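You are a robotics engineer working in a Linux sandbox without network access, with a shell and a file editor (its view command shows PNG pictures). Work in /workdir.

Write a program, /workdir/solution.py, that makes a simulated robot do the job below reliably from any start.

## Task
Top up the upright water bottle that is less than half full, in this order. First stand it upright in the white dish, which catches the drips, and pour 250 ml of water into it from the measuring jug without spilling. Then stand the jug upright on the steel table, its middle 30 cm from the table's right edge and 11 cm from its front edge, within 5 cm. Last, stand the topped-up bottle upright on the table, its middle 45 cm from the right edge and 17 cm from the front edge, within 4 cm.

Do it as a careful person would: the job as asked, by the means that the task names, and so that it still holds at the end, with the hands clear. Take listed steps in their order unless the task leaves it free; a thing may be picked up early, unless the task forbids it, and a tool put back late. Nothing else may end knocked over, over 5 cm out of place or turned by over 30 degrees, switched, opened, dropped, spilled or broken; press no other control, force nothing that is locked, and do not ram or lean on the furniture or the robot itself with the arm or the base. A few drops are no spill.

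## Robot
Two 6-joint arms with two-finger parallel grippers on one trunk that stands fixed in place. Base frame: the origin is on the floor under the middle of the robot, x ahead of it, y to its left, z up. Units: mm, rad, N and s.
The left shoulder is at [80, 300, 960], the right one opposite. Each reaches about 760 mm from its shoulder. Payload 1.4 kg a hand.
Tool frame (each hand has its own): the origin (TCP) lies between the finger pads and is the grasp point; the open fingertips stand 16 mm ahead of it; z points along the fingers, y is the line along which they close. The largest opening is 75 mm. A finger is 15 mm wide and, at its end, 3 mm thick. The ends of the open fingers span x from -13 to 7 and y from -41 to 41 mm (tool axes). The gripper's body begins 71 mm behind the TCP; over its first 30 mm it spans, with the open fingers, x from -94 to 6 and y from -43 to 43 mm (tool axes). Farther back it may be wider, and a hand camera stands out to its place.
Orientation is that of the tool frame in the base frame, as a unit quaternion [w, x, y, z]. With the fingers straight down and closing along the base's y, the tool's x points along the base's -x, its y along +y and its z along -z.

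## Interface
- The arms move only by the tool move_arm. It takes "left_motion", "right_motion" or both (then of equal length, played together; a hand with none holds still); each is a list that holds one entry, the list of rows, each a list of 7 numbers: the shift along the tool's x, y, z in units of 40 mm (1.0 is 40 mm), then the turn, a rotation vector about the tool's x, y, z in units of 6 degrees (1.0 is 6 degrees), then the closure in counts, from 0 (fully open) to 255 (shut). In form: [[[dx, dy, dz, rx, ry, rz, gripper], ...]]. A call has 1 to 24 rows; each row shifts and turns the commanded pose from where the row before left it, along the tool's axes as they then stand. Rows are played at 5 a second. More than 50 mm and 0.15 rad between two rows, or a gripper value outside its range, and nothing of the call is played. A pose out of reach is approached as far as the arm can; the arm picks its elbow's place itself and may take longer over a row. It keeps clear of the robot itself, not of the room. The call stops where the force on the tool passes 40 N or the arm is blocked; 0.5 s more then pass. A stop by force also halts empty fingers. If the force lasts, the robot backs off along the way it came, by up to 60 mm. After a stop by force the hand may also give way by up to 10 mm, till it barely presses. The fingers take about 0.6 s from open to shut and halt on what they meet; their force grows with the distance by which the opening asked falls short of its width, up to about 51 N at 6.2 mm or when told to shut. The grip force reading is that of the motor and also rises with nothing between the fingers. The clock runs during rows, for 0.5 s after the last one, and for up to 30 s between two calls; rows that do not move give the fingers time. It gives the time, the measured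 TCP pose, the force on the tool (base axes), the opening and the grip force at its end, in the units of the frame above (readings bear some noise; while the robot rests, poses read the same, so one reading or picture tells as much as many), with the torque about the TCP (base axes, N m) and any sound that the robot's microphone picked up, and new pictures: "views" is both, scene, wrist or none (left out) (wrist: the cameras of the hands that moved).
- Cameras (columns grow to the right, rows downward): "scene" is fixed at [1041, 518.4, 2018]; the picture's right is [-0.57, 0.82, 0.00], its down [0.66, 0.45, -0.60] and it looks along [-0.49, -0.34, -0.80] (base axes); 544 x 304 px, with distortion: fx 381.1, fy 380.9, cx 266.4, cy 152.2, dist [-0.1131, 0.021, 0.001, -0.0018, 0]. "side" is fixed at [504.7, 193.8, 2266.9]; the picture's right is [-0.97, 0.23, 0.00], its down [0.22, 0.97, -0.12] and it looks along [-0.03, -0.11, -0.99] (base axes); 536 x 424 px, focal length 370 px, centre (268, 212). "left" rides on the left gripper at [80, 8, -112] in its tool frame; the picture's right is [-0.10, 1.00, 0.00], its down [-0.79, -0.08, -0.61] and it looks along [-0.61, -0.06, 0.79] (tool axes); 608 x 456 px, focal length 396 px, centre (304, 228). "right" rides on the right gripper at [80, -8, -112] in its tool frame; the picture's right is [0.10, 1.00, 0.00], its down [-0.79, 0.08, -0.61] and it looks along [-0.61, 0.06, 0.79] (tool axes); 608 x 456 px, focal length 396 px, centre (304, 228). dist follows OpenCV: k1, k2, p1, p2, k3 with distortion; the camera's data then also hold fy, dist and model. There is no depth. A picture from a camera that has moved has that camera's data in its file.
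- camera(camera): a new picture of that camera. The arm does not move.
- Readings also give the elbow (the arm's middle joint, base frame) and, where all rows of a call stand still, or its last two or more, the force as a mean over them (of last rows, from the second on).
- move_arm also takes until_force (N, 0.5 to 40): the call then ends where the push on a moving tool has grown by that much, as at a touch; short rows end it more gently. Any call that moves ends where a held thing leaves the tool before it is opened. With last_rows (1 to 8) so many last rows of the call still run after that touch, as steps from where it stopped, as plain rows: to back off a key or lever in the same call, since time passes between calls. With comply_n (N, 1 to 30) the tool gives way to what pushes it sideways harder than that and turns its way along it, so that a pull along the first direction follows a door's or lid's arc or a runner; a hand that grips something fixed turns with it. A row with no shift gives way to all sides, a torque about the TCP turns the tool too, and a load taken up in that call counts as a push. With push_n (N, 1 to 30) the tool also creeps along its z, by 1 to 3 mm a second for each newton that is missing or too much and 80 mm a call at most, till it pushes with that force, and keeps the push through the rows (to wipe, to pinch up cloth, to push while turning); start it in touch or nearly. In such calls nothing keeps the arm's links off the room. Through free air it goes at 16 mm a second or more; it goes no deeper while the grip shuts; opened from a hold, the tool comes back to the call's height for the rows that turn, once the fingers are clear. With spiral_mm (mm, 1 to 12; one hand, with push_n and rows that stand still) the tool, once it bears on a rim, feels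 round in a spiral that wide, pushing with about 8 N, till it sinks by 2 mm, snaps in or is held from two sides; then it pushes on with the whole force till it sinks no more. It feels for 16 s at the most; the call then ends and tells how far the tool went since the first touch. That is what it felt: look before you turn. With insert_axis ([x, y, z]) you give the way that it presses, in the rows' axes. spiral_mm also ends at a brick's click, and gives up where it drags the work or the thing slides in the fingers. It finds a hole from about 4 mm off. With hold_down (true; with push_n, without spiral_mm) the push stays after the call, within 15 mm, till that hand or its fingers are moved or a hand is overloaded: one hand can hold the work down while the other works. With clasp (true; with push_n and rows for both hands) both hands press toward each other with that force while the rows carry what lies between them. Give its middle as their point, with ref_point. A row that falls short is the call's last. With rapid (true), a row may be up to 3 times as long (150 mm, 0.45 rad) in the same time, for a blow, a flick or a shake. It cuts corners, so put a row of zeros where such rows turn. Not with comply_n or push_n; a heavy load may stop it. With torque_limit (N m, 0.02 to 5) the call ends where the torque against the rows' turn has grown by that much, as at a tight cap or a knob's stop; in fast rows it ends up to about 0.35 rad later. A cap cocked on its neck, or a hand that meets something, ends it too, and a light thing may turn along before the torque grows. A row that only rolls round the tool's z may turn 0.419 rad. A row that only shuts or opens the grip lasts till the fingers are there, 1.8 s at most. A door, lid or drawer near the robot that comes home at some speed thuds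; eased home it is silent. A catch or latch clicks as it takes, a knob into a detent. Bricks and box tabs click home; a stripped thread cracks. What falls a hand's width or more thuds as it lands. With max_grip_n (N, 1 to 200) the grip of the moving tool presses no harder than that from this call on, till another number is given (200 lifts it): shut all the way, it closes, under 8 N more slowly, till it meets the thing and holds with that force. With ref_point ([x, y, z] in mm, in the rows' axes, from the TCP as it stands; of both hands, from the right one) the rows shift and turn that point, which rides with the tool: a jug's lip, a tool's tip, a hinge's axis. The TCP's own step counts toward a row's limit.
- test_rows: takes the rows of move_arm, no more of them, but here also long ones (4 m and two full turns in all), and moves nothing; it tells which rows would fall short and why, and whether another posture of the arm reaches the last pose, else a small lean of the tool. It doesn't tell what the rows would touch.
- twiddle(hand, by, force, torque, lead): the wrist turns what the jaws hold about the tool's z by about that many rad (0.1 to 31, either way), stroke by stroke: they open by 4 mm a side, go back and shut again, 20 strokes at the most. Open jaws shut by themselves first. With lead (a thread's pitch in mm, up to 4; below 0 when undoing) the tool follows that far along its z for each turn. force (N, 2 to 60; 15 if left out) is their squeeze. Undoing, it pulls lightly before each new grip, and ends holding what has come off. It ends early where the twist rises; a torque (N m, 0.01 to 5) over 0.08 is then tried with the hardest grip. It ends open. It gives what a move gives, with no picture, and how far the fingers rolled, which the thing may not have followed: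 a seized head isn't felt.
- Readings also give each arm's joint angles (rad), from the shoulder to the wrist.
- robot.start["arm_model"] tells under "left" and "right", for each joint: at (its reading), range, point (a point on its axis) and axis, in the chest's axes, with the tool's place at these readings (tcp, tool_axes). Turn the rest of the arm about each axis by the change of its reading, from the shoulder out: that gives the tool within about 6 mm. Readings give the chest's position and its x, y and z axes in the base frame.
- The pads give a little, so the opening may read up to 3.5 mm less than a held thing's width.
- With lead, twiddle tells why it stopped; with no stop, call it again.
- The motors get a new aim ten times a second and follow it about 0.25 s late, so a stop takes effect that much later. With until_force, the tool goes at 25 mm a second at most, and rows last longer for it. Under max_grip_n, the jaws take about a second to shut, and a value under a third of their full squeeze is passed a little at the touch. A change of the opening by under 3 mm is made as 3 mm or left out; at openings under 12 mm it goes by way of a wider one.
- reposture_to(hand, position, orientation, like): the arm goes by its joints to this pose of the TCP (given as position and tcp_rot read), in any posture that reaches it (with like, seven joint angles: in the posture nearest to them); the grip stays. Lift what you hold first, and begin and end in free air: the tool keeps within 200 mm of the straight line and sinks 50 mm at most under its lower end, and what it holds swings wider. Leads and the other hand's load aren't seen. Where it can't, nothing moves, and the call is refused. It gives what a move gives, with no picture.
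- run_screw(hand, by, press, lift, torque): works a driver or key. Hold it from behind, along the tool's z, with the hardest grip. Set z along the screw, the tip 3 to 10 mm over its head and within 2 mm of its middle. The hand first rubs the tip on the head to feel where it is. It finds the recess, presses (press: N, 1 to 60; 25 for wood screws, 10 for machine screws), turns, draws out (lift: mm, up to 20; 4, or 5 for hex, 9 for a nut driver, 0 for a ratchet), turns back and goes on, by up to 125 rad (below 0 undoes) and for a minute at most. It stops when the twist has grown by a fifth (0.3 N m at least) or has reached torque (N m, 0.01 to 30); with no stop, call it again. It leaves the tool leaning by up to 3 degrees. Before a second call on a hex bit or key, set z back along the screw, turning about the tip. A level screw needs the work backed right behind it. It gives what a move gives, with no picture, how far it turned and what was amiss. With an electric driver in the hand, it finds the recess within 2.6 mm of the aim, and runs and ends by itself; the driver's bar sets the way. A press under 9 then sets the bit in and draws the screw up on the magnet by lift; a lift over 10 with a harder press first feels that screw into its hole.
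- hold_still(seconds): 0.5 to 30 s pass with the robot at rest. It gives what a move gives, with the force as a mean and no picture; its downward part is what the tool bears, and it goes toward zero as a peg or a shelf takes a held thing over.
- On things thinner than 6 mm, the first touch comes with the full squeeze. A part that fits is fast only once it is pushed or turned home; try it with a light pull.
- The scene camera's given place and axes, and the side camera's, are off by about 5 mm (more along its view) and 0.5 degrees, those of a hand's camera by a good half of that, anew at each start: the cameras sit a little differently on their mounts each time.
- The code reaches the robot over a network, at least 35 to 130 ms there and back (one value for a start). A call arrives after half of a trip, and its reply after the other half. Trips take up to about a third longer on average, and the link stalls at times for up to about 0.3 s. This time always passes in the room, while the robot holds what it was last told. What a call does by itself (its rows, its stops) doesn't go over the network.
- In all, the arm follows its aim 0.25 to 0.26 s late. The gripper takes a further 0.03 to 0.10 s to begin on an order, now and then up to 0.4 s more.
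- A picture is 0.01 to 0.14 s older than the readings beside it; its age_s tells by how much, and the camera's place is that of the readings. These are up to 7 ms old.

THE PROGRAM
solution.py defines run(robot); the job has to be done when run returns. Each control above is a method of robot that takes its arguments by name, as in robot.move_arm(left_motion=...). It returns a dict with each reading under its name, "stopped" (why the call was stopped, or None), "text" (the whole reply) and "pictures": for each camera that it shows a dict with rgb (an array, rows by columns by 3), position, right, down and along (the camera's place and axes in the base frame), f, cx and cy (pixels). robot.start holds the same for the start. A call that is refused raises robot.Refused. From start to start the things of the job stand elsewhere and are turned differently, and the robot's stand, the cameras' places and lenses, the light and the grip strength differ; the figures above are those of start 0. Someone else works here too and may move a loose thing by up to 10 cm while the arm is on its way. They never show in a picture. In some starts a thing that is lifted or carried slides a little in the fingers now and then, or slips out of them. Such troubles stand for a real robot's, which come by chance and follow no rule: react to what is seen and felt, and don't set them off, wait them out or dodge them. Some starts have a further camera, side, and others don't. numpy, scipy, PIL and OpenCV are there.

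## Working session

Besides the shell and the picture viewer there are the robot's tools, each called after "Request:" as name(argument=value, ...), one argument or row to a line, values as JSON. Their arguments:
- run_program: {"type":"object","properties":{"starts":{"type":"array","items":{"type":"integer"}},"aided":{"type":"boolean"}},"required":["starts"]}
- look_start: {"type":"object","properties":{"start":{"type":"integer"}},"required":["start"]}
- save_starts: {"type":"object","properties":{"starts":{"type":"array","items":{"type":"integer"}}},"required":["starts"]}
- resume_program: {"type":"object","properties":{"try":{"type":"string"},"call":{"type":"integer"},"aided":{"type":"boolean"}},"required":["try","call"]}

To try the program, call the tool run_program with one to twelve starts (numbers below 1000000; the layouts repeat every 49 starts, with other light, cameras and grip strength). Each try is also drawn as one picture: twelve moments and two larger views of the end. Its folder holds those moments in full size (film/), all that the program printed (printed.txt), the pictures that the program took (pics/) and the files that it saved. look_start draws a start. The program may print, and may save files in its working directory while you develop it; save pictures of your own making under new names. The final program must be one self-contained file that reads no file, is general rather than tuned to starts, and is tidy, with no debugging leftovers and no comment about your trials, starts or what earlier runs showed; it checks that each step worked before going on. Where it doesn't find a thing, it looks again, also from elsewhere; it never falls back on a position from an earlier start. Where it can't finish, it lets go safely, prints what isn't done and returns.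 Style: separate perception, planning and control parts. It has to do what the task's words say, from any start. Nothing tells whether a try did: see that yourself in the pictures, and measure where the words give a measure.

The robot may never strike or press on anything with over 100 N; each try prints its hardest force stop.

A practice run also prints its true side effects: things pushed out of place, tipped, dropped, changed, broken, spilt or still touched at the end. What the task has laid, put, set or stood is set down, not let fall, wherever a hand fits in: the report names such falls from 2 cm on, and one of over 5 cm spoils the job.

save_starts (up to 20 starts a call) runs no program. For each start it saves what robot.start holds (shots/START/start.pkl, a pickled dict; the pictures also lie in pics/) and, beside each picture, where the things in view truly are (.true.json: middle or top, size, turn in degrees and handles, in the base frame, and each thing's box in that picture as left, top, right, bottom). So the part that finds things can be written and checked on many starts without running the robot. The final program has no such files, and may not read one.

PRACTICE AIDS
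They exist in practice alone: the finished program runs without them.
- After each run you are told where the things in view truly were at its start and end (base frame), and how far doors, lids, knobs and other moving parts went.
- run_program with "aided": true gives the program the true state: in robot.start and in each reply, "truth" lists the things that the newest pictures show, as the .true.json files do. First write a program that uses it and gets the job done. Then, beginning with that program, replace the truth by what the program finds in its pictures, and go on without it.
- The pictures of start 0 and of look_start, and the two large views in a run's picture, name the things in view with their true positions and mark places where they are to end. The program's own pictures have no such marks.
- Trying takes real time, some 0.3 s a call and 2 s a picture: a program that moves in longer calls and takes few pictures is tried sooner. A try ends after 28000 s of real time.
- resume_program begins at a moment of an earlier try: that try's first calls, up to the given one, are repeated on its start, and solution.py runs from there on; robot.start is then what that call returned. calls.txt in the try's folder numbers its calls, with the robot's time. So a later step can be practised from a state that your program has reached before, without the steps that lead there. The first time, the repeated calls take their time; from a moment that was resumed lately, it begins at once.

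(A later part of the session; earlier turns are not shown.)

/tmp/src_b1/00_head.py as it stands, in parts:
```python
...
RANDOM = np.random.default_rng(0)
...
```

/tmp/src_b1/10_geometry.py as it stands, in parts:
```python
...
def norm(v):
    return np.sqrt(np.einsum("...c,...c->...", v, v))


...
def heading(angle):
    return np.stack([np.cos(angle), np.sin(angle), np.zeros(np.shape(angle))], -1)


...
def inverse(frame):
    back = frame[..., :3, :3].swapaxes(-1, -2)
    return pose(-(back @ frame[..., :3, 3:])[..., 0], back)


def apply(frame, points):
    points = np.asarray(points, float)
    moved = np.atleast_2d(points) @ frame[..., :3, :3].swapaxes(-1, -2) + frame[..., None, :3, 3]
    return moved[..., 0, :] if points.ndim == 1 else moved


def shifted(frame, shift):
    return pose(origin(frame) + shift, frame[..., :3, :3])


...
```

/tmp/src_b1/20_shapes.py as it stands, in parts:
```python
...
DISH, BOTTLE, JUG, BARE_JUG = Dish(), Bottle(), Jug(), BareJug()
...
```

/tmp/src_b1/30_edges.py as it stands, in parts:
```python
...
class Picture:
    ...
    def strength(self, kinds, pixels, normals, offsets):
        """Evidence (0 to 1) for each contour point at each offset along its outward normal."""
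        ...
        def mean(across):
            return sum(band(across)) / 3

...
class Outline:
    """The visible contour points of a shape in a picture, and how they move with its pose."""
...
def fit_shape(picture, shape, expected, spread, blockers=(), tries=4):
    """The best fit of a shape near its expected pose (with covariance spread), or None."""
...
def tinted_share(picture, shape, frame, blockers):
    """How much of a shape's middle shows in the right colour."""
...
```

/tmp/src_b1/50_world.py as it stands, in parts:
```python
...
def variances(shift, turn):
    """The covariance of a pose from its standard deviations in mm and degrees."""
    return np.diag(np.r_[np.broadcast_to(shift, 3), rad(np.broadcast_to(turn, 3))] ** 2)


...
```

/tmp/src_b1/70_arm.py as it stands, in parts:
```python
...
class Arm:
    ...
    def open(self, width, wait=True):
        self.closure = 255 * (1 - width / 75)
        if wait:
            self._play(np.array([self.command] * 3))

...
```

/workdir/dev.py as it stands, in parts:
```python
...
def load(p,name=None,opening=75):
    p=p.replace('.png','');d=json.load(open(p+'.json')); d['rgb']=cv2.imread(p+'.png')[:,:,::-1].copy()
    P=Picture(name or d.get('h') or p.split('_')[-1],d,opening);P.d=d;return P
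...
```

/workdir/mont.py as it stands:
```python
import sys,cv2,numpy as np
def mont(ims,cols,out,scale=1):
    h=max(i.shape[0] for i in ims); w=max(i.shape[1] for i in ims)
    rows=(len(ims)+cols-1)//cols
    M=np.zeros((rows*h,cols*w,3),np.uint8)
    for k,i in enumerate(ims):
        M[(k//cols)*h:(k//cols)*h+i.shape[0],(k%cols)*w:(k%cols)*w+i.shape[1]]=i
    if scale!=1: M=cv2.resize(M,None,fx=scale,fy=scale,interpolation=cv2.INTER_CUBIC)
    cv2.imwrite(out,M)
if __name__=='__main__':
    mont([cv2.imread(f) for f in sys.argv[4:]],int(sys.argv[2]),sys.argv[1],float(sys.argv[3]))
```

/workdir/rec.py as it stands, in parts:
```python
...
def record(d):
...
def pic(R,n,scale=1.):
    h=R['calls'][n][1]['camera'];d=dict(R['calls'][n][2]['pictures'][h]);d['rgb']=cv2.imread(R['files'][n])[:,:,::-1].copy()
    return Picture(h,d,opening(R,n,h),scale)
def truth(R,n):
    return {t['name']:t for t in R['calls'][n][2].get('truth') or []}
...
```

```bash
cd /workdir && cat mock2.py && cat t28.py t40.py t41.py
```

```text
"offline mock: soft arms, grasping, dish drag, pouring, crude renderer"
from dev import *
import traceback,io,contextlib
class Obj:
    def __init__(s,name,shape,frame): s.name,s.shape,s.frame,s.holder,s.rel,s.mode=name,shape,frame,None,None,None
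class Mock:
    class Refused(Exception): pass
    def __init__(s,n,nudge=False,slide=False,slip=False,save=None):
        s.rng=np.random.default_rng(n);s.start=pickle.load(open(f'/workdir/shots/{n%49}/start.pkl','rb'));T=truths(n)
        s.L={h:Limb(h,s.start,None) for h in HANDS};s.cmd={};s.closure={h:0. for h in HANDS};s.clock=0.;s.calls=0;s.pics=0;s.save=save
        for h,l in s.L.items():
            l.error=l.error+np.linalg.cholesky(Limb.SPREAD)@s.rng.normal(size=24)*.9;s.cmd[h]=l.posture.copy()
        s.table=T['table'];s.dish,s.bottle,s.jug=Obj('dish',DISH,T['dish']),Obj('bottle',BOTTLE,T['bottle']),Obj('jug',JUG,T['jug'])
        s.things=[s.dish,s.bottle,s.jug];s.home=origin(s.dish.frame).copy()
        s.vj=s.rng.uniform(480,700);s.vb=s.vb0=BOTTLE.volume(74);s.air=[];s.spill=0;s.flow=0;s.cpu=time.process_time();s.cpusum=0
        s.notes={};s.nudge=s.rng.uniform(3,60) if nudge else None;s.slide=slide;s.slip=s.rng.uniform(1,25) if slip else None;s.heldtime=0
        s.bias=s.rng.normal(size=3)*.004
        s.bg=cv2.resize(s.rng.uniform(70,120,(12,16,1)).astype(np.float32).repeat(3,2),(608,456),interpolation=cv2.INTER_CUBIC)
        s.noise=s.rng.normal(size=(500,650,3)).astype(np.float32)*2.5
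    def note(s,k,v,worse=max):
        old=s.notes.get(k);s.notes[k]=(round(float(v),1),round(s.clock)) if old is None or worse(old[0],v)!=old[0] else old
    def weight(s,o): return {'jug':1+s.vj*WATER_WEIGHT,'bottle':.25+s.vb*WATER_WEIGHT}[o.name]
    def floor(s,o): return 894 if o is s.bottle and apart(origin(o.frame),origin(s.dish.frame))<40 else 890
    def held(s,h): return next((o for o in s.things if o.holder==h),None)
    def step(s,dt):
        s.clock+=dt
        for h,l in s.L.items():
            o=s.held(h);fr=np.array([.006,.008,.008,.02,.02,.02])
            def at(w):
                q=l.posture
                for _ in range(2):
                    want=s.cmd[h]-w*l.chain.sag(q,l.centre);q=np.clip(l.posture,want-fr,want+fr)
                return q
            if o is None or o.mode=='rim':
                l.weight=0;l.posture=at(min(s.weight(o)*.4,3) if o else 0)
                if o:
                    F=l.tool()@o.rel;p=apply(F,o.pt);F=standing((0,0,890),yaw_of(F));o.frame=shifted(F,(p-apply(F,o.pt))*(1,1,0));s.note('rim z err',abs(p[2]-890-o.pt[2]))
            else:
                c=Handler.CENTRES[o.name]+((25*tilt_of(o.frame),0,0) if o is s.jug else 0);l.centre=apply(o.rel,c);W=s.weight(o)
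                def low(w):
                    l.weight=w;F=l.tool(at(w))@o.rel;return F[2,3]-s.floor(o)
                w=W
                if low(W)<0:
                    a,b=-60,W
                    for _ in range(12):
                        w=(a+b)/2
                        if low(w)<0:b=w
                        else:a=w
                    s.note('press '+o.name,-w)
                l.weight=w;l.posture=at(w);o.frame=l.tool()@o.rel
                if w==W:
                    s.heldtime+=dt
                    if s.slide and s.rng.random()<dt/12:
                        o.rel=nudged(o.rel,np.linalg.cholesky(Thing.slide(type('x',(),{'frame':o.rel}),1.5)+1e-9*np.eye(6))@s.rng.normal(size=6));print(f'   [slide {o.name} {s.clock:.0f}]')
                    if s.slip and s.heldtime>s.slip and o.frame[2,3]<960 and (o is s.jug or not 40<apart(origin(o.frame),origin(s.dish.frame))<95):
                        s.slip=None;print(f'   [slip {o.name} {s.clock:.0f}]');s.release(o);l.opening=0
            # fingers
            want=75*(1-s.closure[h]/255);o=s.held(h)
            if o and want>l.opening+1:s.release(o);o=None
            if not o:
                l.opening=float(np.clip(want,l.opening-90*dt,l.opening+125*dt))
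                if want<5:s.grasp(h)
        b,d=origin(s.bottle.frame),origin(s.dish.frame)
        if b[2]<930:
            g=apart(b,d)
            if 22<g<50: s.dish.frame=shifted(s.dish.frame,unit((b-d)*(1,1,0))*(g-22));s.note('dish pulled',g-22)
            elif 50<=g<88: s.note('HIT bottle-dish',min(g-50,88-g))
        for o in s.things[1:]:
            for p in s.things:
                if p is not o and not(o is s.bottle and p is s.dish):
                    g=p.shape.distance(apply(inverse(p.frame)@o.frame,JUG.wall[:,::6].reshape(-1,3) if o is s.jug else o.shape.skin)).min()+(3 if o.frame[2,3]>1000 or p.frame[2,3]>1000 else 0)
                    if g<0:s.note(f'HIT {o.name}-{p.name}',-g)
        bl={h:l.balls() for h,l in s.L.items()}
        for h,B in bl.items():
            for p in s.things:
                g=(p.shape.distance(apply(inverse(p.frame),B.centres))-B.radii)[0 if p is s.dish else 6:].min()
                if g<0:s.note(f'HIT {h}-{p.name}',-g)
            bx=Room.FURNITURE+origin(s.table);e=B.centres[:,None];g=(box_distance(np.maximum(bx[:,0]-e,e-bx[:,1]))-B.radii[:,None]).min(0)
            if g.min()<0:s.note(f'HIT {h}-box{np.argmin(g)}',-g.min())
        g=(pair_distances(bl['left'].centres,bl['right'].centres)-bl['right'].radii-bl['left'].radii[:,None]).min()
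        if g<0:s.note('HIT arms',-g)
        # water
        F=s.jug.frame;head=max(s.vj-JUG.capacity(tilt_of(F))-15,0);s.flow=17*(head/60)**2;out=min(s.flow*dt,head);s.vj-=out
        if out>.01:
            hit=apply(F,JUG.LIP)+heading(yaw_of(F))*(1+s.flow*.2);m=apply(s.bottle.frame,BOTTLE.MOUTH);off=apart(hit,m)
            s.note('stream off',off);s.note('flow',s.flow);s.note('lip low',hit[2]-m[2],min);s.note('lip high',hit[2]-m[2])
            share=np.clip((13.5-off)/6,0,1);s.air.append((s.clock+.25,out*share));s.spill+=out*(1-share)
        s.vb+=sum(v for t,v in s.air if t<=s.clock);s.air=[a for a in s.air if a[0]>s.clock]
        if s.nudge and s.clock>s.nudge:
            o=s.things[s.rng.integers(3)];F=shifted(o.frame,heading(s.rng.uniform(0,7))*s.rng.uniform(40,100));rel=origin(F)-origin(s.table)
            free=all(p is o or apart(origin(F),origin(p.frame))>150 and apart(origin(o.frame),origin(p.frame))>40 for p in s.things) and 60<rel[0]<230 and rel[1]>170
            free=free and all((o.shape.distance(apply(inverse(G),B.centres))-B.radii).min()>30 for B in bl.values() for G in (F,o.frame))
            if free and not o.holder:
                o.frame=F;s.nudge=None;print(f'   [nudge {o.name} {s.clock:.0f}]')
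                if o is s.dish:s.home=origin(F).copy()
    def grasp(s,h):
        l=s.L[h];T=l.tool();rim=[p for p in JUG.rim[0]-UP*5]
        for o,mode,pts,w in [(s.bottle,'neck',np.outer(np.arange(214,233,2),UP),24),(s.jug,'bar',JUG.bar[0],10),(s.jug,'rim',np.array(rim),2)]:
            if l.opening>w:continue
            P=apply(inverse(T)@o.frame,pts);ok=(np.abs(P[:,0]+3)<10)&(P[:,2]<(12 if mode!='neck' else 8))&(P[:,2]>-30)&(np.abs(P[:,1])<(36 if mode=='neck' else 18))
            if ok.any() and not o.holder and l.opening>w-20:
                k=np.argmin(np.where(ok,norm(P*(1,.1,.3)),1e9));s.note('grasp off '+mode,abs(P[k,1]))
                o.rel=shifted(inverse(T)@o.frame,(0,-P[k,1],0));o.holder,o.mode,o.pt=h,mode,pts[k];l.opening=w;l.centre=apply(o.rel,Handler.CENTRES[o.name])
                if mode=='bar':o.rel=pose(axes=rotation((rad(s.rng.normal()*1),0,rad(s.rng.normal()*2.5))))@o.rel
                return
    def release(s,o):
        s.note('fall '+o.name,o.frame[2,3]-s.floor(o));s.note('tilt at release',np.degrees(tilt_of(o.frame)))
        o.frame=standing((*origin(o.frame)[:2],s.floor(o)),yaw_of(o.frame));o.holder=None
    def begin(s):
        dt=time.process_time()-s.cpu;s.cpusum+=dt;s.calls+=1
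        assert s.calls<1500
        for _ in range(int(np.ceil((dt+.09)/.4))):s.step((dt+.09)/np.ceil((dt+.09)/.4))
    def reply(s,stopped=None):
        r={'clock':s.clock,'stopped':stopped,'text':''}
        for h,l in s.L.items():
            r[h+'_joint angles']=np.insert(l.posture,2,0).tolist();r[h+'_gripper_width']=l.opening;r[h+'_force']=[0,0,0];r[h+'_finger_force']=0
        s.cpu=time.process_time();return r
    def ik(s,h,T):
        c=s.L[h].chain;q=s.cmd[h].copy()
        for _ in range(12):
            tool,points,axes=c.forward(q);st=step_between(tool,T);e=np.r_[tool[:3,:3]@st[:3],200*tool[:3,:3]@st[3:]]
            if norm(e)<.01:break
            J=np.concatenate([np.cross(axes,origin(tool)-points),200*axes],-1);q=q+np.linalg.solve(J@J.T+4*np.eye(6),J@e)
        if norm(e)>3 or c.margin(q)<-.01:s.note('short '+h,max(norm(e),-c.margin(q)*300))
        s.note('sing '+h,abs(np.sin(q[4])),min);s.note('wristrad '+h,apart(points[3],points[0]),min)
        return np.clip(q,c.low-.2,c.high)
    def move_arm(s,max_grip_n=None,views=None,**kw):
        s.begin()
        for h in HANDS:
            for row in kw.get(h+'_motion',[[]])[0]:
                row=np.array(row);assert len(kw[h+'_motion'][0])<=24 and 0<=row[6]<=255
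                if norm(row[:3])*40>50 or norm(row[3:6])*rad(6)>.15:print('REFUSED',row);raise s.Refused('row too long')
                s.cmd[h]=s.ik(h,nudged(s.L[h].chain.forward(s.cmd[h])[0],row[:6]*np.repeat([40,rad(6)],3)));s.closure[h]=row[6];s.step(.2)
        s.step(.25);s.step(.25)
        for h,l in s.L.items():s.note('lead at rows',norm(origin(l.chain.forward(s.cmd[h])[0])-origin(l.chain.forward(l.posture)[0])))
        return s.reply()
    def reposture_to(s,hand,position,orientation,like):
        s.begin();a=s.cmd[hand];b=np.array(like)[Chain.JOINTS]
        for k in (.33,.67,1,1):s.cmd[hand]=a+(b-a)*k;s.step(.2)
        return s.reply()
    def camera(s,camera):
        s.begin();s.pics+=1;l=s.L[camera];d=dict(s.start['pictures'][camera]);d['rgb']=s.render(l)
        F=l.chain.forward(l.posture)[0]@l.mount;d.update(position=origin(F),right=F[:3,0],down=F[:3,1],along=F[:3,2])
        if s.save:cv2.imwrite(f'{s.save}/{s.pics:03d}_{camera}.png',d['rgb'][:,:,::-1])
        s.cpu=time.process_time();return {'pictures':{camera:d}}
    def render(s,l):
        C=inverse(l.camera());im=s.bg.copy();P=l.lens
        def px(F,p):
            c=apply(C@F,np.array(p,float));return np.int32(np.clip(P.pixels(c[c[:,2]>25]),-3000,3000)*8)
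        def mask(polys,hull=True):
            m=np.zeros((456,608),np.uint8)
            for p in polys:
                if len(p)>2:cv2.fillPoly(m,[cv2.convexHull(p) if hull else p],255,cv2.LINE_AA,3)
            return cv2.erode(m,np.ones((2,2)))//2+cv2.erode(m,np.ones((2,2)),anchor=(0,0))//2
        def blend(m,col,a=1.):
            x,y,w,h=cv2.boundingRect(m);k=m[y:y+h,x:x+w,None]*np.float32(a/255);v=im[y:y+h,x:x+w];v+=(np.float32(col)-v)*k
        def line(p,col,closed=False):
            m=np.zeros((456,608),np.uint8);cv2.polylines(m,[p],closed,255,1,cv2.LINE_AA,3);blend(m,col)
        blend(mask([px(s.table,lattice(np.linspace(0,600,20),np.linspace(0,1300,30)))]),(125,122,120))
        for pts,_,k in TABLE.lines[:2]:line(px(s.table,pts),(230,230,225))
        eye=origin(l.camera());order=sorted(s.things,key=lambda o:-apart(origin(o.frame),eye)-(50 if o is s.dish else 0))
        for o in order:
            F=o.frame
            if o is s.dish:
                blend(mask([px(F,np.r_[circle(50.7,0,40)[0],circle(58.5,38,40)[0]])]),(160,156,140));blend(mask([px(F,circle(61.2,40,60)[0])]),(225,220,200))
            elif o is s.bottle:
                S=np.r_[BOTTLE.samples[:-1:2],[(12.6,232.5)]];rings=[circle(r,z,24)[0] for r,z in S]
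                blend(mask([px(F,np.r_[a,b]) for a,b in zip(rings,rings[1:])]),(30,70,125),.85)
                lv=BOTTLE.level(s.vb)+s.rng.normal()*min(s.flow/8,2);zs=np.linspace(3,lv,14);rings=[circle(BOTTLE.radius_at(z)-1.5,z,24)[0] for z in zs]
                blend(mask([px(F,np.r_[a,b]) for a,b in zip(rings,rings[1:])]),(58,100,140),.9)
                if apart(origin(F),origin(s.dish.frame))<40:
                    a=bearing(apply(inverse(s.dish.frame),eye))+np.linspace(-1,1,20)
                    blend(mask([px(s.dish.frame,np.r_[heading(a)*50.7,heading(a[::-1])*58.5+UP*38])],False),(160,156,140))
            else:
                W=JUG.wall[:,::4];rings=[circle(50.6,1.7,60)[0],W[8],W[16],W[19],W[22],JUG.rim[0]]
                blend(mask([px(F,np.r_[a,b]) for a,b in zip(rings,rings[1:])]),(185,185,178),.33);line(px(F,JUG.rim[0]),(200,200,195),True)
                e=apply(inverse(F),eye);p,_,r=JUG.bar_sides(e);vis=~JUG.covers(e,p,0)
                blend(mask([px(F,[p[k]+r[k],p[k]-r[k],p[k+1]+r[k+1],p[k+1]-r[k+1]]) for k in range(len(p)-1) if vis[k]]),(195,195,188),.55)
        o=next(x for x in s.L.values() if x is not l);B=o.balls();c=apply(C,B.centres);m=np.zeros((456,608),np.uint8)
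        near=min(norm(origin(t.frame)-eye) for t in s.things)
        for p,r in zip(c,B.radii):
            if p[2]>r and norm(p)<near+60:cv2.circle(m,tuple(int(v) for v in np.clip(P.pixels(p),-3000,3000)),int(.7*r*P.focal[0]/p[2]),255,-1)
        blend(m,(45,45,45));blend(cv2.erode(np.uint8(~P._clear_pixels(l.opening))*255,np.ones((15,15))),(40,40,40))
        a,b=s.rng.integers(40,size=2);return np.uint8(np.clip(im+s.noise[a:a+456,b:b+608],0,255))
    def result(s):
        t=origin(s.table);j=apart(apply(s.jug.frame,(-14.7,0,0)),t+JUG_GOAL);j2=apart(origin(s.jug.frame),t+JUG_GOAL);b=apart(origin(s.bottle.frame),t+BOTTLE_GOAL);d=apart(origin(s.dish.frame),s.home)
        ok=max(j,j2)<50 and b<40 and d<50 and abs(s.vb-s.vb0-250)<25 and s.spill<5 and not any(o.holder for o in s.things)
        return f"{'OK  ' if ok else 'FAIL'} in {s.vb-s.vb0:.0f} spill {s.spill:.0f} jug {j:.0f}/{j2:.0f} bottle {b:.0f} dish {d:.0f} t {s.clock:.0f} cpu {s.cpusum:.0f} calls {s.calls} pics {s.pics}"
def trace(cls,names,M):
    for n in names:
        f=cls.__dict__[n];f=getattr(f,'orig',f)
        def g(self,*a,_f=f,_n=n,**k):
            print(f'  {M.clock:6.1f} {_n}');return _f(self,*a,**k)
        g.orig=f;setattr(cls,n,g)
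if __name__=='__main__':
    opts={a:True for a in sys.argv[1:] if a in('nudge','slide','slip')};V='-v' in sys.argv
    for n in [int(a) for a in sys.argv[1:] if a.isdigit()]:
        if 'save' in sys.argv:os.system('rm -rf /tmp/mp;mkdir -p /tmp/mp');opts['save']='/tmp/mp'
        M=Mock(n,**opts);t=time.time()
        if V:
            trace(Job,'find_table find_things stand_bottle_in_dish stand_bottle_on_table draw_dish turn_jug take_jug pour stand_jug'.split(),M);trace(Pour,['_stream','_pause'],M)
        try:run(M)
        except Exception:traceback.print_exc(limit=-5,file=sys.stdout)
        print(n,M.result(),f'({time.time()-t:.0f}s)');print('    ',' '.join(f'{k}={v[0]}@{v[1]}' for k,v in M.notes.items() if V or k.startswith(('HIT','short','stream')) or k.startswith(('fall','press','grasp')) and v[0]>6),flush=True)
from mock2 import *
M=Mock(int(sys.argv[1]));os.makedirs('/tmp/mock',exist_ok=True);os.chdir('/tmp/mock')
exec(open('/workdir/devlog.py').read());run(M);print(M.result())
from dev import *
for n in range(39):
    st=pickle.load(open(f'shots/{n}/start.pkl','rb'));T=truths(n);w=World(st)
    for t in [w.table,*w.loose]:
        t.frame=T[t.name];t.found=t.sure=True
    w.jug.shape=JUG;H=Handler(w);d=w.dish.spot;s=H.dish_spot(d);c=w.table.spot
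    L,R=(w.limbs[h].shoulder for h in HANDS);ds,bs=H.last_spots(d)
    print(n,'corner',c[:2].round(),'dish',(d-c)[:2].round(),f'L{apart(d,L):.0f} R{apart(d,R):.0f} | pour shift {apart(s,d):.0f} L{apart(s,L):.0f} R{apart(s,R):.0f} cost {H._pour_costs(d[None]+DISH.FLOOR)[1].min():.2f}->{H._pour_costs(s[None]+DISH.FLOOR)[1].min():.2f} | goal gap {apart(d,c+BOTTLE_GOAL):.0f} last shift {apart(ds,d):.0f} b {apart(bs,c+BOTTLE_GOAL):.0f} | bottle',(w.bottle.spot-c)[:2].round(),'jug',(w.jug.spot-c)[:2].round())
from dev import *
for n in [6,19,28,36,1,17,38,5,13,27,23]:
    st=pickle.load(open(f'shots/{n}/start.pkl','rb'));T=truths(n);w=World(st)
    for t in [w.table,*w.loose]:
        t.frame=T[t.name];t.found=t.sure=True
    w.jug.shape=JUG;H=Handler(w);d=w.dish;out=f'{n}'
    for limb in w.limbs.values():
        room=H._room(limb,d);out+=f' | {limb.hand[0]} {apart(d.spot,limb.shoulder):.0f}'
        for skew in (0,15,30):
            angles,sides,pitches=combinations(rad(np.arange(0,360,10)),(-1,1),rad([39,48,58]))
            points=heading(angles)*57+np.outer(41-5*np.tan(pitches),UP)
            G=H._pinch(points,angles,.2,sides,pitches)@pose((0,0,4))
            G=pose(origin(G),rotation(np.outer(sides*rad(skew),UP))@G[:,:3,:3])
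            S=np.maximum(room.strain(d.pose@G,42),room.strain(d.pose@shifted(G,UP*45),42));k=np.argmin(S)
            S2=np.maximum(room.strain(d.pose@G,42),room.strain(d.pose@shifted(G@pose((0,0,-25)),UP*25),42));k2=np.argmin(S2)
            out+=f' sk{skew}: {S[k]:.1f}/{S2[k2]:.1f} (a{np.degrees(wrap(angles[k2]-bearing(limb.shoulder-d.spot))):.0f} p{np.degrees(pitches[k2]):.0f})'
    print(out)
```

View /workdir/v/a.png

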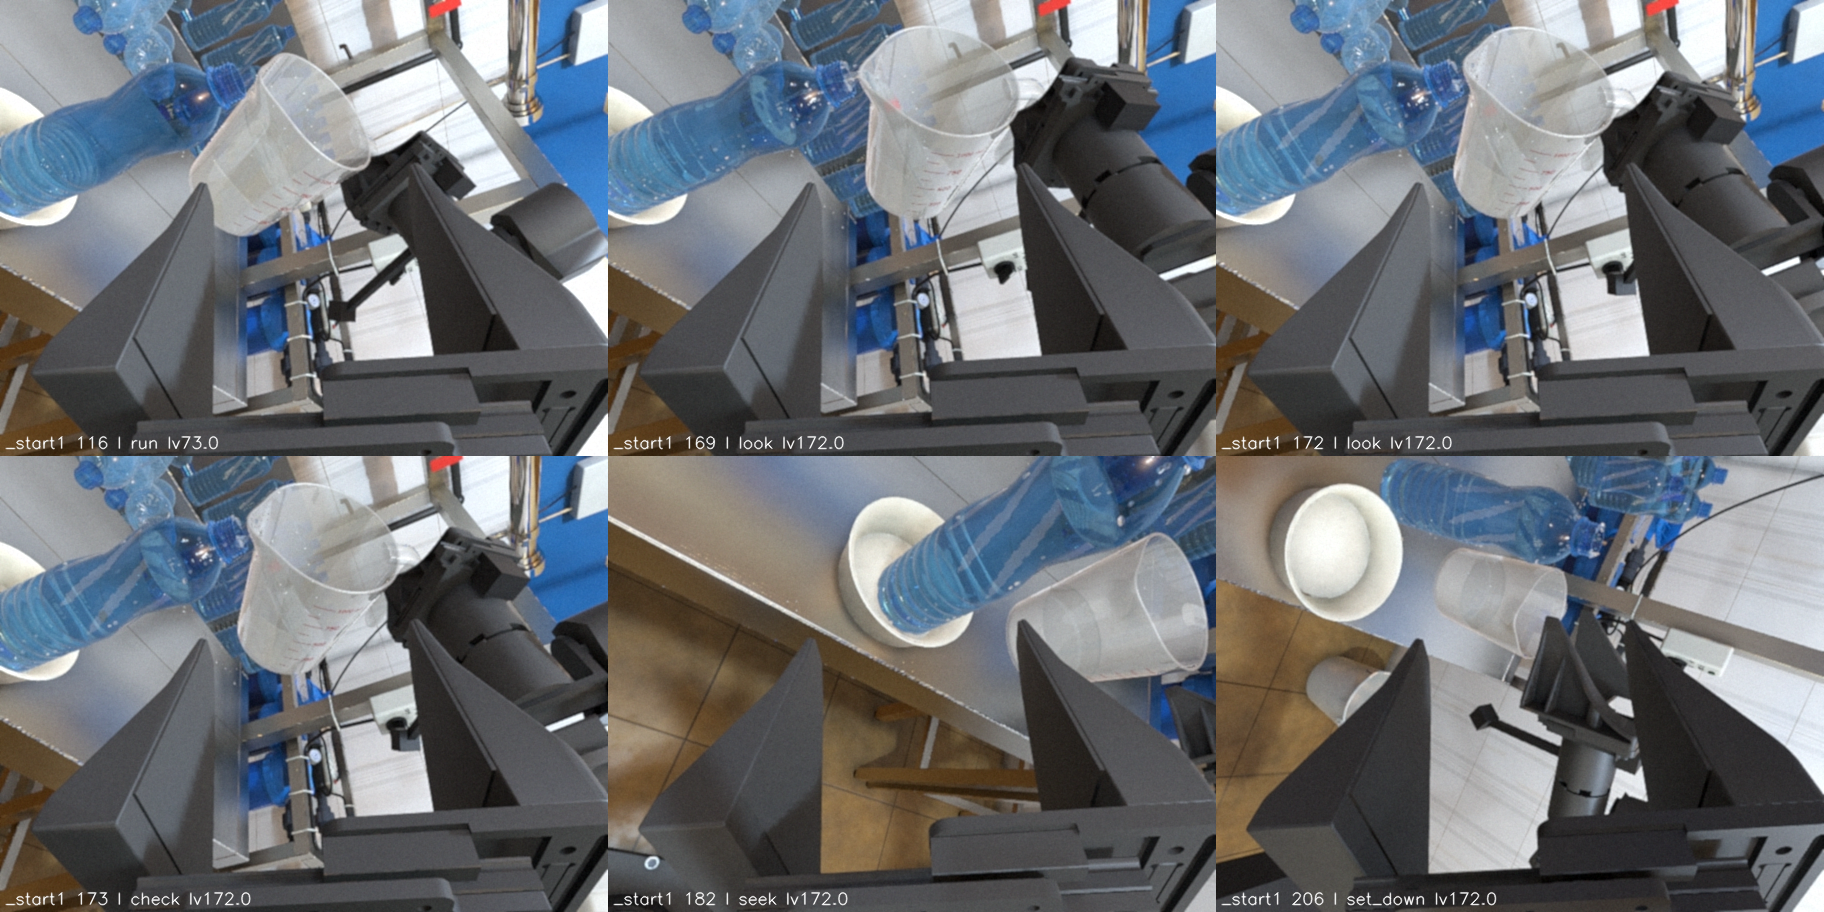

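```bash
cd /workdir && cat t35.py t42.py dev.py rec.py; ls runs | tr '\n' ' '; ls runs/018_start*/ | head -30
```

```text
from strip import *
np.set_printoptions(precision=1,suppress=True,linewidth=200)
C0=np.array([-14.7,0,72.3])
def q_at(R,n,h):
    for k in range(n,0,-1):
        r=R['calls'][k][2]
        if h+'_joint angles' in r:return np.array(r[h+'_joint angles'])[Chain.JOINTS],r[h+'_gripper_width']
for d in sys.argv[1:]:
    R=record(d);W=World(R['start']);L=W.limbs['right'];g=None
    for n,E in R['est'].items():
        if E['where'].startswith('glance') and 'take_jug' in E['where']:
            g=n;T0=E['cam']@inverse(L.mount)@inverse(L.chain.forward(q_at(R,n,'right')[0])[0])
        if 'lift<take_jug' in E['where']:
            j=truth(R,n).get('measuring jug')
            if not j:continue
            q,w=q_at(R,n,'right');T=T0@L.chain.forward(q)[0];J=E['poses']['jug']
            Jt=pose(origin(J),rotation(UP*wrap(rad(j['yaw']+180)-yaw_of(J)))@J[:3,:3]);Jt=shifted(Jt,np.array(j['centre'])-apply(Jt,C0))
            b=truth(R,n).get('part-filled water bottle');eb=apply(E['poses']['bottle'],(0,0,117))-b['centre'] if b else np.zeros(3)
            Jt=shifted(Jt,eb)
            print(d[-7:],n,'w',w,'true rel yaw %.1f est %.1f'%(np.degrees(wrap(bearing(T[:3,2])-yaw_of(Jt)))+90,np.degrees(wrap(bearing(T[:3,2])-yaw_of(J)))+90),'tcp in true jug',apply(inverse(Jt),origin(T)),'in est',apply(inverse(J),origin(T)),'tilt',j['tilt'])
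print(Handler(W).handle_grip.frame)
from rec import *
R=record(glob.glob('runs/'+sys.argv[1])[0])
for n in map(int,sys.argv[2:]):
    P=pic(R,n);E=R['est'][n];C=inverse(E['cam']);F=C@E['poses']['bottle'];bl=[(DISH,C@E['poses']['dish'])]
    f=fit_shape(P,BOTTLE,F,variances(2,.6),bl);o=Outline(P,BOTTLE,f.frame,bl);off,ev=o.matches(P,1.5)
    be=P.strength(o.kinds,o.pixels,o.normals,np.array([-8.,-5,5,8]))
    print(n,f'score {f.score:.2f} share {f.share:.2f} su {f.surprise:.1f} ev {ev.mean():.2f} beside',be.mean(0),'step',step_between(F,f.frame))
import json,glob,pickle,os,sys,time
from mont import mont
for _f in sorted(glob.glob('/workdir/src/*.py')): exec(compile(open(_f).read(),_f,'exec'))
np.set_printoptions(precision=2,suppress=True,linewidth=170)
def load(p,name=None,opening=75):
    p=p.replace('.png','');d=json.load(open(p+'.json')); d['rgb']=cv2.imread(p+'.png')[:,:,::-1].copy()
    P=Picture(name or d.get('h') or p.split('_')[-1],d,opening);P.d=d;return P
COL=[(0,0,255),(0,255,0),(0,255,255),(255,0,255),(255,255,0)]
def draw(P,uvs,s=1,crop=None,txt='',r=3):
    im=P.rgb[:,:,::-1].copy(); o=np.zeros(2)
    if crop is not None: im=im[crop[1]:crop[1]+crop[3],crop[0]:crop[0]+crop[2]]; o=np.array(crop[:2])
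    im=cv2.resize(im,None,fx=s,fy=s,interpolation=cv2.INTER_CUBIC)
    for k,uv in enumerate(uvs):
        for u in uv:
            if np.all(np.abs(u)<5000): cv2.circle(im,tuple(int(x) for x in np.round(((u-o+.5)*s-.5)*4)),r,COL[k%5],-1,cv2.LINE_AA,2)
    cv2.putText(im,txt,(5,im.shape[0]-8),0,.55,(255,255,255),1,cv2.LINE_AA)
    return im
def truths(s):
    T={}
    for f in glob.glob(f'/workdir/shots/{s%49}/pics/*.true.json'):
        for th in json.load(open(f))['things']: T[th['name']]=th
    j=T['measuring jug'];y=rad(j['yaw']+180);c=np.array(j['centre'])+14.7*heading(y)
    if 'filling table apron' in T: a=np.array(T['filling table apron']['top'][:2])
    else: a=np.array(T['pump switch']['centre'][:2])+[-49,639]
    return dict(jug=standing((c[0],c[1],890),y),bottle=standing((*T['part-filled water bottle']["centre"][:2],890)),dish=standing((*T["dish"]["top"][:2],890)),table=standing((a[0]-110,a[1]-650,890)))
def adj(T):
    R=T[:3,:3];p=T[:3,3];S=np.array([[0,-p[2],p[1]],[p[2],0,-p[0]],[-p[1],p[0],0]]);return np.block([[R,S@R],[np.zeros((3,3)),R]])
def plot(x,ys,lo,hi,txt='',marks=(),size=(400,190),cols=((0,0,255),(0,160,0),(255,0,0),(0,0,0),(200,0,200))):
    im=np.full((size[1],size[0],3),255,np.uint8);X=lambda v:(np.asarray(v)-x[0])/(x[-1]-x[0])*(size[0]-1);Y=lambda v:(hi-np.clip(v,lo,hi))/(hi-lo)*(size[1]-1)
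    cv2.line(im,(0,int(Y(0))),(size[0],int(Y(0))),(180,180,180))
    for m in marks: cv2.line(im,(int(X(m)),0),(int(X(m)),size[1]),(0,200,220))
    for y,c in zip(ys,cols): cv2.polylines(im,[np.int32(np.c_[X(x),Y(y)])],False,c,1,cv2.LINE_AA)
    cv2.rectangle(im,(0,0),(size[0]-1,size[1]-1),(0,0,0));cv2.putText(im,txt,(5,15),0,.45,(0,0,0),1,cv2.LINE_AA);return im
from dev import *
def record(d):
    f=open(f'{d}/rec.pkl','rb');R=dict(start=pickle.load(f),calls={},est={},dir=d)
    while True:
        try:e=pickle.load(f)
        except EOFError:break
        if e[0]=='call':R['calls'][e[1]]=e[2:]
        if e[0]=='est':R['est'][e[1]]=dict(e[3],hand=e[2])
    fs=[f for f in sorted(glob.glob(f'{d}/pics/*.png'),key=lambda f:int(os.path.basename(f).split('_')[0])) if not os.path.basename(f).startswith('000')]
    R['files']=dict(zip([n for n,c in R['calls'].items() if c[0]=='camera'],fs))
    return R
def opening(R,n,h):
    for k in range(n,0,-1):
        r=R['calls'][k][2]
        if h+'_gripper_width' in r:return r[h+'_gripper_width']
    return 75
def pic(R,n,scale=1.):
    h=R['calls'][n][1]['camera'];d=dict(R['calls'][n][2]['pictures'][h]);d['rgb']=cv2.imread(R['files'][n])[:,:,::-1].copy()
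    return Picture(h,d,opening(R,n,h),scale)
def truth(R,n):
    return {t['name']:t for t in R['calls'][n][2].get('truth') or []}
def overlay(R,n,s=1,crop=None,marks=True,r=3):
    P=pic(R,n);E=R['est'][n];C=inverse(E['cam']);uvs=[]
    for name,sh in (('bottle',BOTTLE),('dish',DISH),('jug',BARE_JUG if E['bare'] else JUG)):
        if name in E['poses'] and marks:
            F=C@E['poses'][name];p=apply(F,sh.contours(origin(inverse(F)))[0]);uvs.append(P.pixels(p[p[:,2]>30])[::2])
        else:uvs.append([])
    if 'bottle' in E['poses'] and E['level'] and marks:uvs.append(P.pixels(Gauge()._arcs(C@E['poses']['bottle'])[int(E['level']-12)][[0,1,2,-3,-2,-1]]))
    return draw(P,uvs,s,crop,f"{R['dir'][-7:]} {n} {E['hand'][0]} {E['where'].split('<')[1] if '<' in E['where'] else ''} lv{E['level']}",r)
if __name__=='__main__':
    a=sys.argv[1:];d=glob.glob(f'runs/{a[0]}')[0];R=record(d);ns=[]
    for x in a[2:]:
        if '-' in x:
            lo,hi,*st=map(int,x.split('-'));ns+=[n for n in R['est'] if lo<=n<=hi][::st[0] if st else 1]
        elif x.isdigit():ns.append(int(x))
    cols=int(a[1]);mont([overlay(R,n,marks='raw' not in a) for n in ns],cols,'v/a.png',min(1,1824/608/cols))
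003_start3 004_start3 005_start14 006_start14 007_start0 007_start10 007_start34 007_start5 008_start0 008_start10 008_start34 008_start5 009_start14 010_start14 011_start14 012_start14 013_start14 014_start14 015_start14 016_start0 016_start1 016_start13 016_start14 016_start21 016_start23 016_start28 016_start35 016_start4 016_start6 017_start1 017_start14 017_start21 017_start23 017_start28 017_start35 017_start5 017_start6 018_start1 018_start14 018_start23 018_start28 018_start35 018_start50 018_start6 018_start77 runs/018_start1/:
calls.txt
film
film.png
log.txt
pics
printed.txt
rec.pkl
solution.py

runs/018_start14/:
calls.txt
film
film.png
log.txt
pics
printed.txt
rec.pkl
solution.py

runs/018_start23/:
calls.txt
film
film.png
log.txt
pics
printed.txt
rec.pkl
solution.py
```

```bash
cd /workdir && export OMP_NUM_THREADS=1 OPENBLAS_NUM_THREADS=1 && timeout 200 python3 t35.py runs/017_start1 runs/017_start14 runs/017_start21 runs/017_start35; tail -5 runs/018_start*/printed.txt | cut -c1-300 | head -70
cat > t43.py <<'E'
"true vs false bottle scores under several 'beside' variants"
from rec import *
rows=[]
for d in sys.argv[1:]:
    R=record(d);ns=[n for n,E in R['est'].items() if 'bottle' in E['poses'] and 'dish' in E['poses'] and not E['where'].startswith('glance')]
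    ns=[n for k,n in enumerate(ns) if not R['est'][n]['where'].startswith('_look') or k%5==0][:70]
    for n in ns:
        P=pic(R,n);E=R['est'][n];C=inverse(E['cam']);B=E['poses']['bottle'];bl=[(DISH,C@E['poses']['dish'])]
        t=truth(R,n).get('part-filled water bottle')
        if not t or norm(apply(B,(0,0,117))-t['centre'])>12:continue
        for false in (0,1,1):
            F=C@shifted(B,heading(RANDOM.uniform(0,7))*RANDOM.uniform(40,100)*false)
            f=fit_shape(P,BOTTLE,F,variances(3,.6),bl,tries=2)
            if not f or f.share<.3 or f.surprise>4.5:continue
            o=Outline(P,BOTTLE,f.frame,bl)
            if len(o.pixels)<12:continue
            be=P.strength(o.kinds,o.pixels,o.normals,np.array([-8.,-5,5,8])).mean(0);raw=f.score+.7*be.mean()
            rows.append((false,E['level'] or 0,f.share,raw,be[:2].mean(),be[2:].mean(),tinted_share(P,BOTTLE,f.frame,bl)))
pickle.dump(np.array(rows),open('/tmp/t43.pkl','wb'))
E
timeout 560 python3 t43.py runs/017_start1 runs/017_start14 runs/017_start21 runs/017_start35 runs/017_start5 runs/017_start23 && python3 - <<'E'
import pickle,numpy as np
np.set_printoptions(precision=2,suppress=True)
A=pickle.load(open('/tmp/t43.pkl','rb'));f=A[:,0]>0;print(len(A),f.sum())
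for name,s in dict(now=A[:,3]-.35*(A[:,4]+A[:,5]),out=A[:,3]-.7*A[:,5],mix=A[:,3]-.2*A[:,4]-.5*A[:,5],mn=A[:,3]-.7*np.minimum(A[:,4],A[:,5]),raw=A[:,3]).items():
    print(name,'true',np.percentile(s[~f],[0,2,5,20,50]),'true full',np.percentile(s[~f&(A[:,1]>120)],[0,5,20,50]),'false',np.percentile(s[f],[50,80,95,98,100]))
print('tint true',np.percentile(A[~f,6],[0,2,5,20]),'false',np.percentile(A[f,6],[50,80,95]))
E
```

```text
_start1 94 w 9.9 true rel yaw -3.7 est 0.8 tcp in true jug [-95.4  -4.   89.7] in est [-93.  -11.9  89.2] tilt 0
start14 70 w 9.6 true rel yaw -3.6 est 1.3 tcp in true jug [-90.6   1.7  90.9] in est [-91.8  -5.4  91. ] tilt 1
start14 165 w 9.6 true rel yaw -3.5 est -1.3 tcp in true jug [-92.6   0.8  88.7] in est [-92.2  -2.3  89.5] tilt 0
start14 257 w 9.6 true rel yaw -4.5 est 0.7 tcp in true jug [-93.4   2.4  91.4] in est [-92.9  -5.7  93.8] tilt 1
start14 348 w 9.6 true rel yaw -4.3 est 0.9 tcp in true jug [-92.2   3.4  92.5] in est [-91.9  -4.4  93.5] tilt 1
start14 442 w 9.6 true rel yaw -2.8 est -1.5 tcp in true jug [-91.6   1.9  90.1] in est [-92.    0.6  90.4] tilt 0
start14 533 w 9.6 true rel yaw -3.1 est -0.5 tcp in true jug [-90.3   2.2  90.9] in est [-91.2  -2.2  91.3] tilt 1
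start14 630 w 9.6 true rel yaw -3.7 est 0.7 tcp in true jug [-90.2   4.9  93.2] in est [-90.5  -2.8  93. ] tilt 1
start14 730 w 9.6 true rel yaw -3.4 est 0.2 tcp in true jug [-90.7   3.4  92. ] in est [-91.2  -2.6  93. ] tilt 1
start21 47 w 9.9 true rel yaw -3.4 est -2.2 tcp in true jug [-93.3   3.3  90.7] in est [-94.2  -1.6  93.3] tilt 1
start21 154 w 9.9 true rel yaw -5.4 est 0.6 tcp in true jug [-94.    3.5  96. ] in est [-93.9  -8.   97.8] tilt 1
start21 252 w 9.9 true rel yaw -3.7 est 1.3 tcp in true jug [-96.4   1.7  94.2] in est [-94.8  -5.4  94.6] tilt 1
start21 441 w 10.6 true rel yaw -3.3 est 1.0 tcp in true jug [-100.1   13.5  100. ] in est [-97.8  -3.5 103. ] tilt 2
start35 52 w 9.7 true rel yaw -4.3 est 0.6 tcp in true jug [-95.   -1.3  96.1] in est [-94.1  -9.2  98.1] tilt 1
start35 160 w 9.9 true rel yaw -4.3 est 0.9 tcp in true jug [-95.9  -4.6  95.3] in est [-96.2 -12.5  95.7] tilt 1
start35 255 w 9.9 true rel yaw -5.3 est 0.5 tcp in true jug [-94.7  -0.4  98.9] in est [-94.9 -11.   99.3] tilt 1
start35 346 w 9.7 true rel yaw -2.3 est 2.5 tcp in true jug [-96.7   5.5 102.3] in est [-96.9  -3.3 102. ] tilt 2
start35 465 w 9.7 true rel yaw -2.9 est -0.5 tcp in true jug [-98.   -1.9  92.8] in est [-96.   -8.2  93.6] tilt 1
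start35 516 w 9.7 true rel yaw -3.5 est -0.1 tcp in true jug [-98.2  -1.5  92.9] in est [-95.3  -9.3  93. ] tilt 1
start35 573 w 9.7 true rel yaw -4.8 est 0.4 tcp in true jug [-99.7  -0.8  97.1] in est [-94.6 -10.   97.8] tilt 1
[[  0.    1.    0.  -94.5]
 [  0.2  -0.   -1.   -9.7]
 [ -1.    0.   -0.2  90.6]
 [  0.    0.    0.    1. ]]
506 332
now true [0.09 0.17 0.18 0.27 0.32] true full [0.09 0.16 0.18 0.24] false [0.03 0.06 0.11 0.13 0.17]
out true [0.11 0.22 0.23 0.31 0.37] true full [0.11 0.22 0.24 0.28] false [0.03 0.06 0.1  0.12 0.16]
mix true [0.1  0.19 0.2  0.29 0.34] true full [0.1  0.19 0.2  0.26] false [0.03 0.06 0.1  0.12 0.16]
mn true [0.11 0.22 0.23 0.31 0.37] true full [0.11 0.22 0.24 0.28] false [0.04 0.07 0.12 0.14 0.19]
raw true [0.13 0.29 0.3  0.38 0.43] true full [0.13 0.28 0.31 0.34] false [0.09 0.14 0.18 0.22 0.31]
tint true [0.92 0.92 0.92 1.  ] false [0.67 1.   1.  ]tail: option used in invalid context -- 5
```

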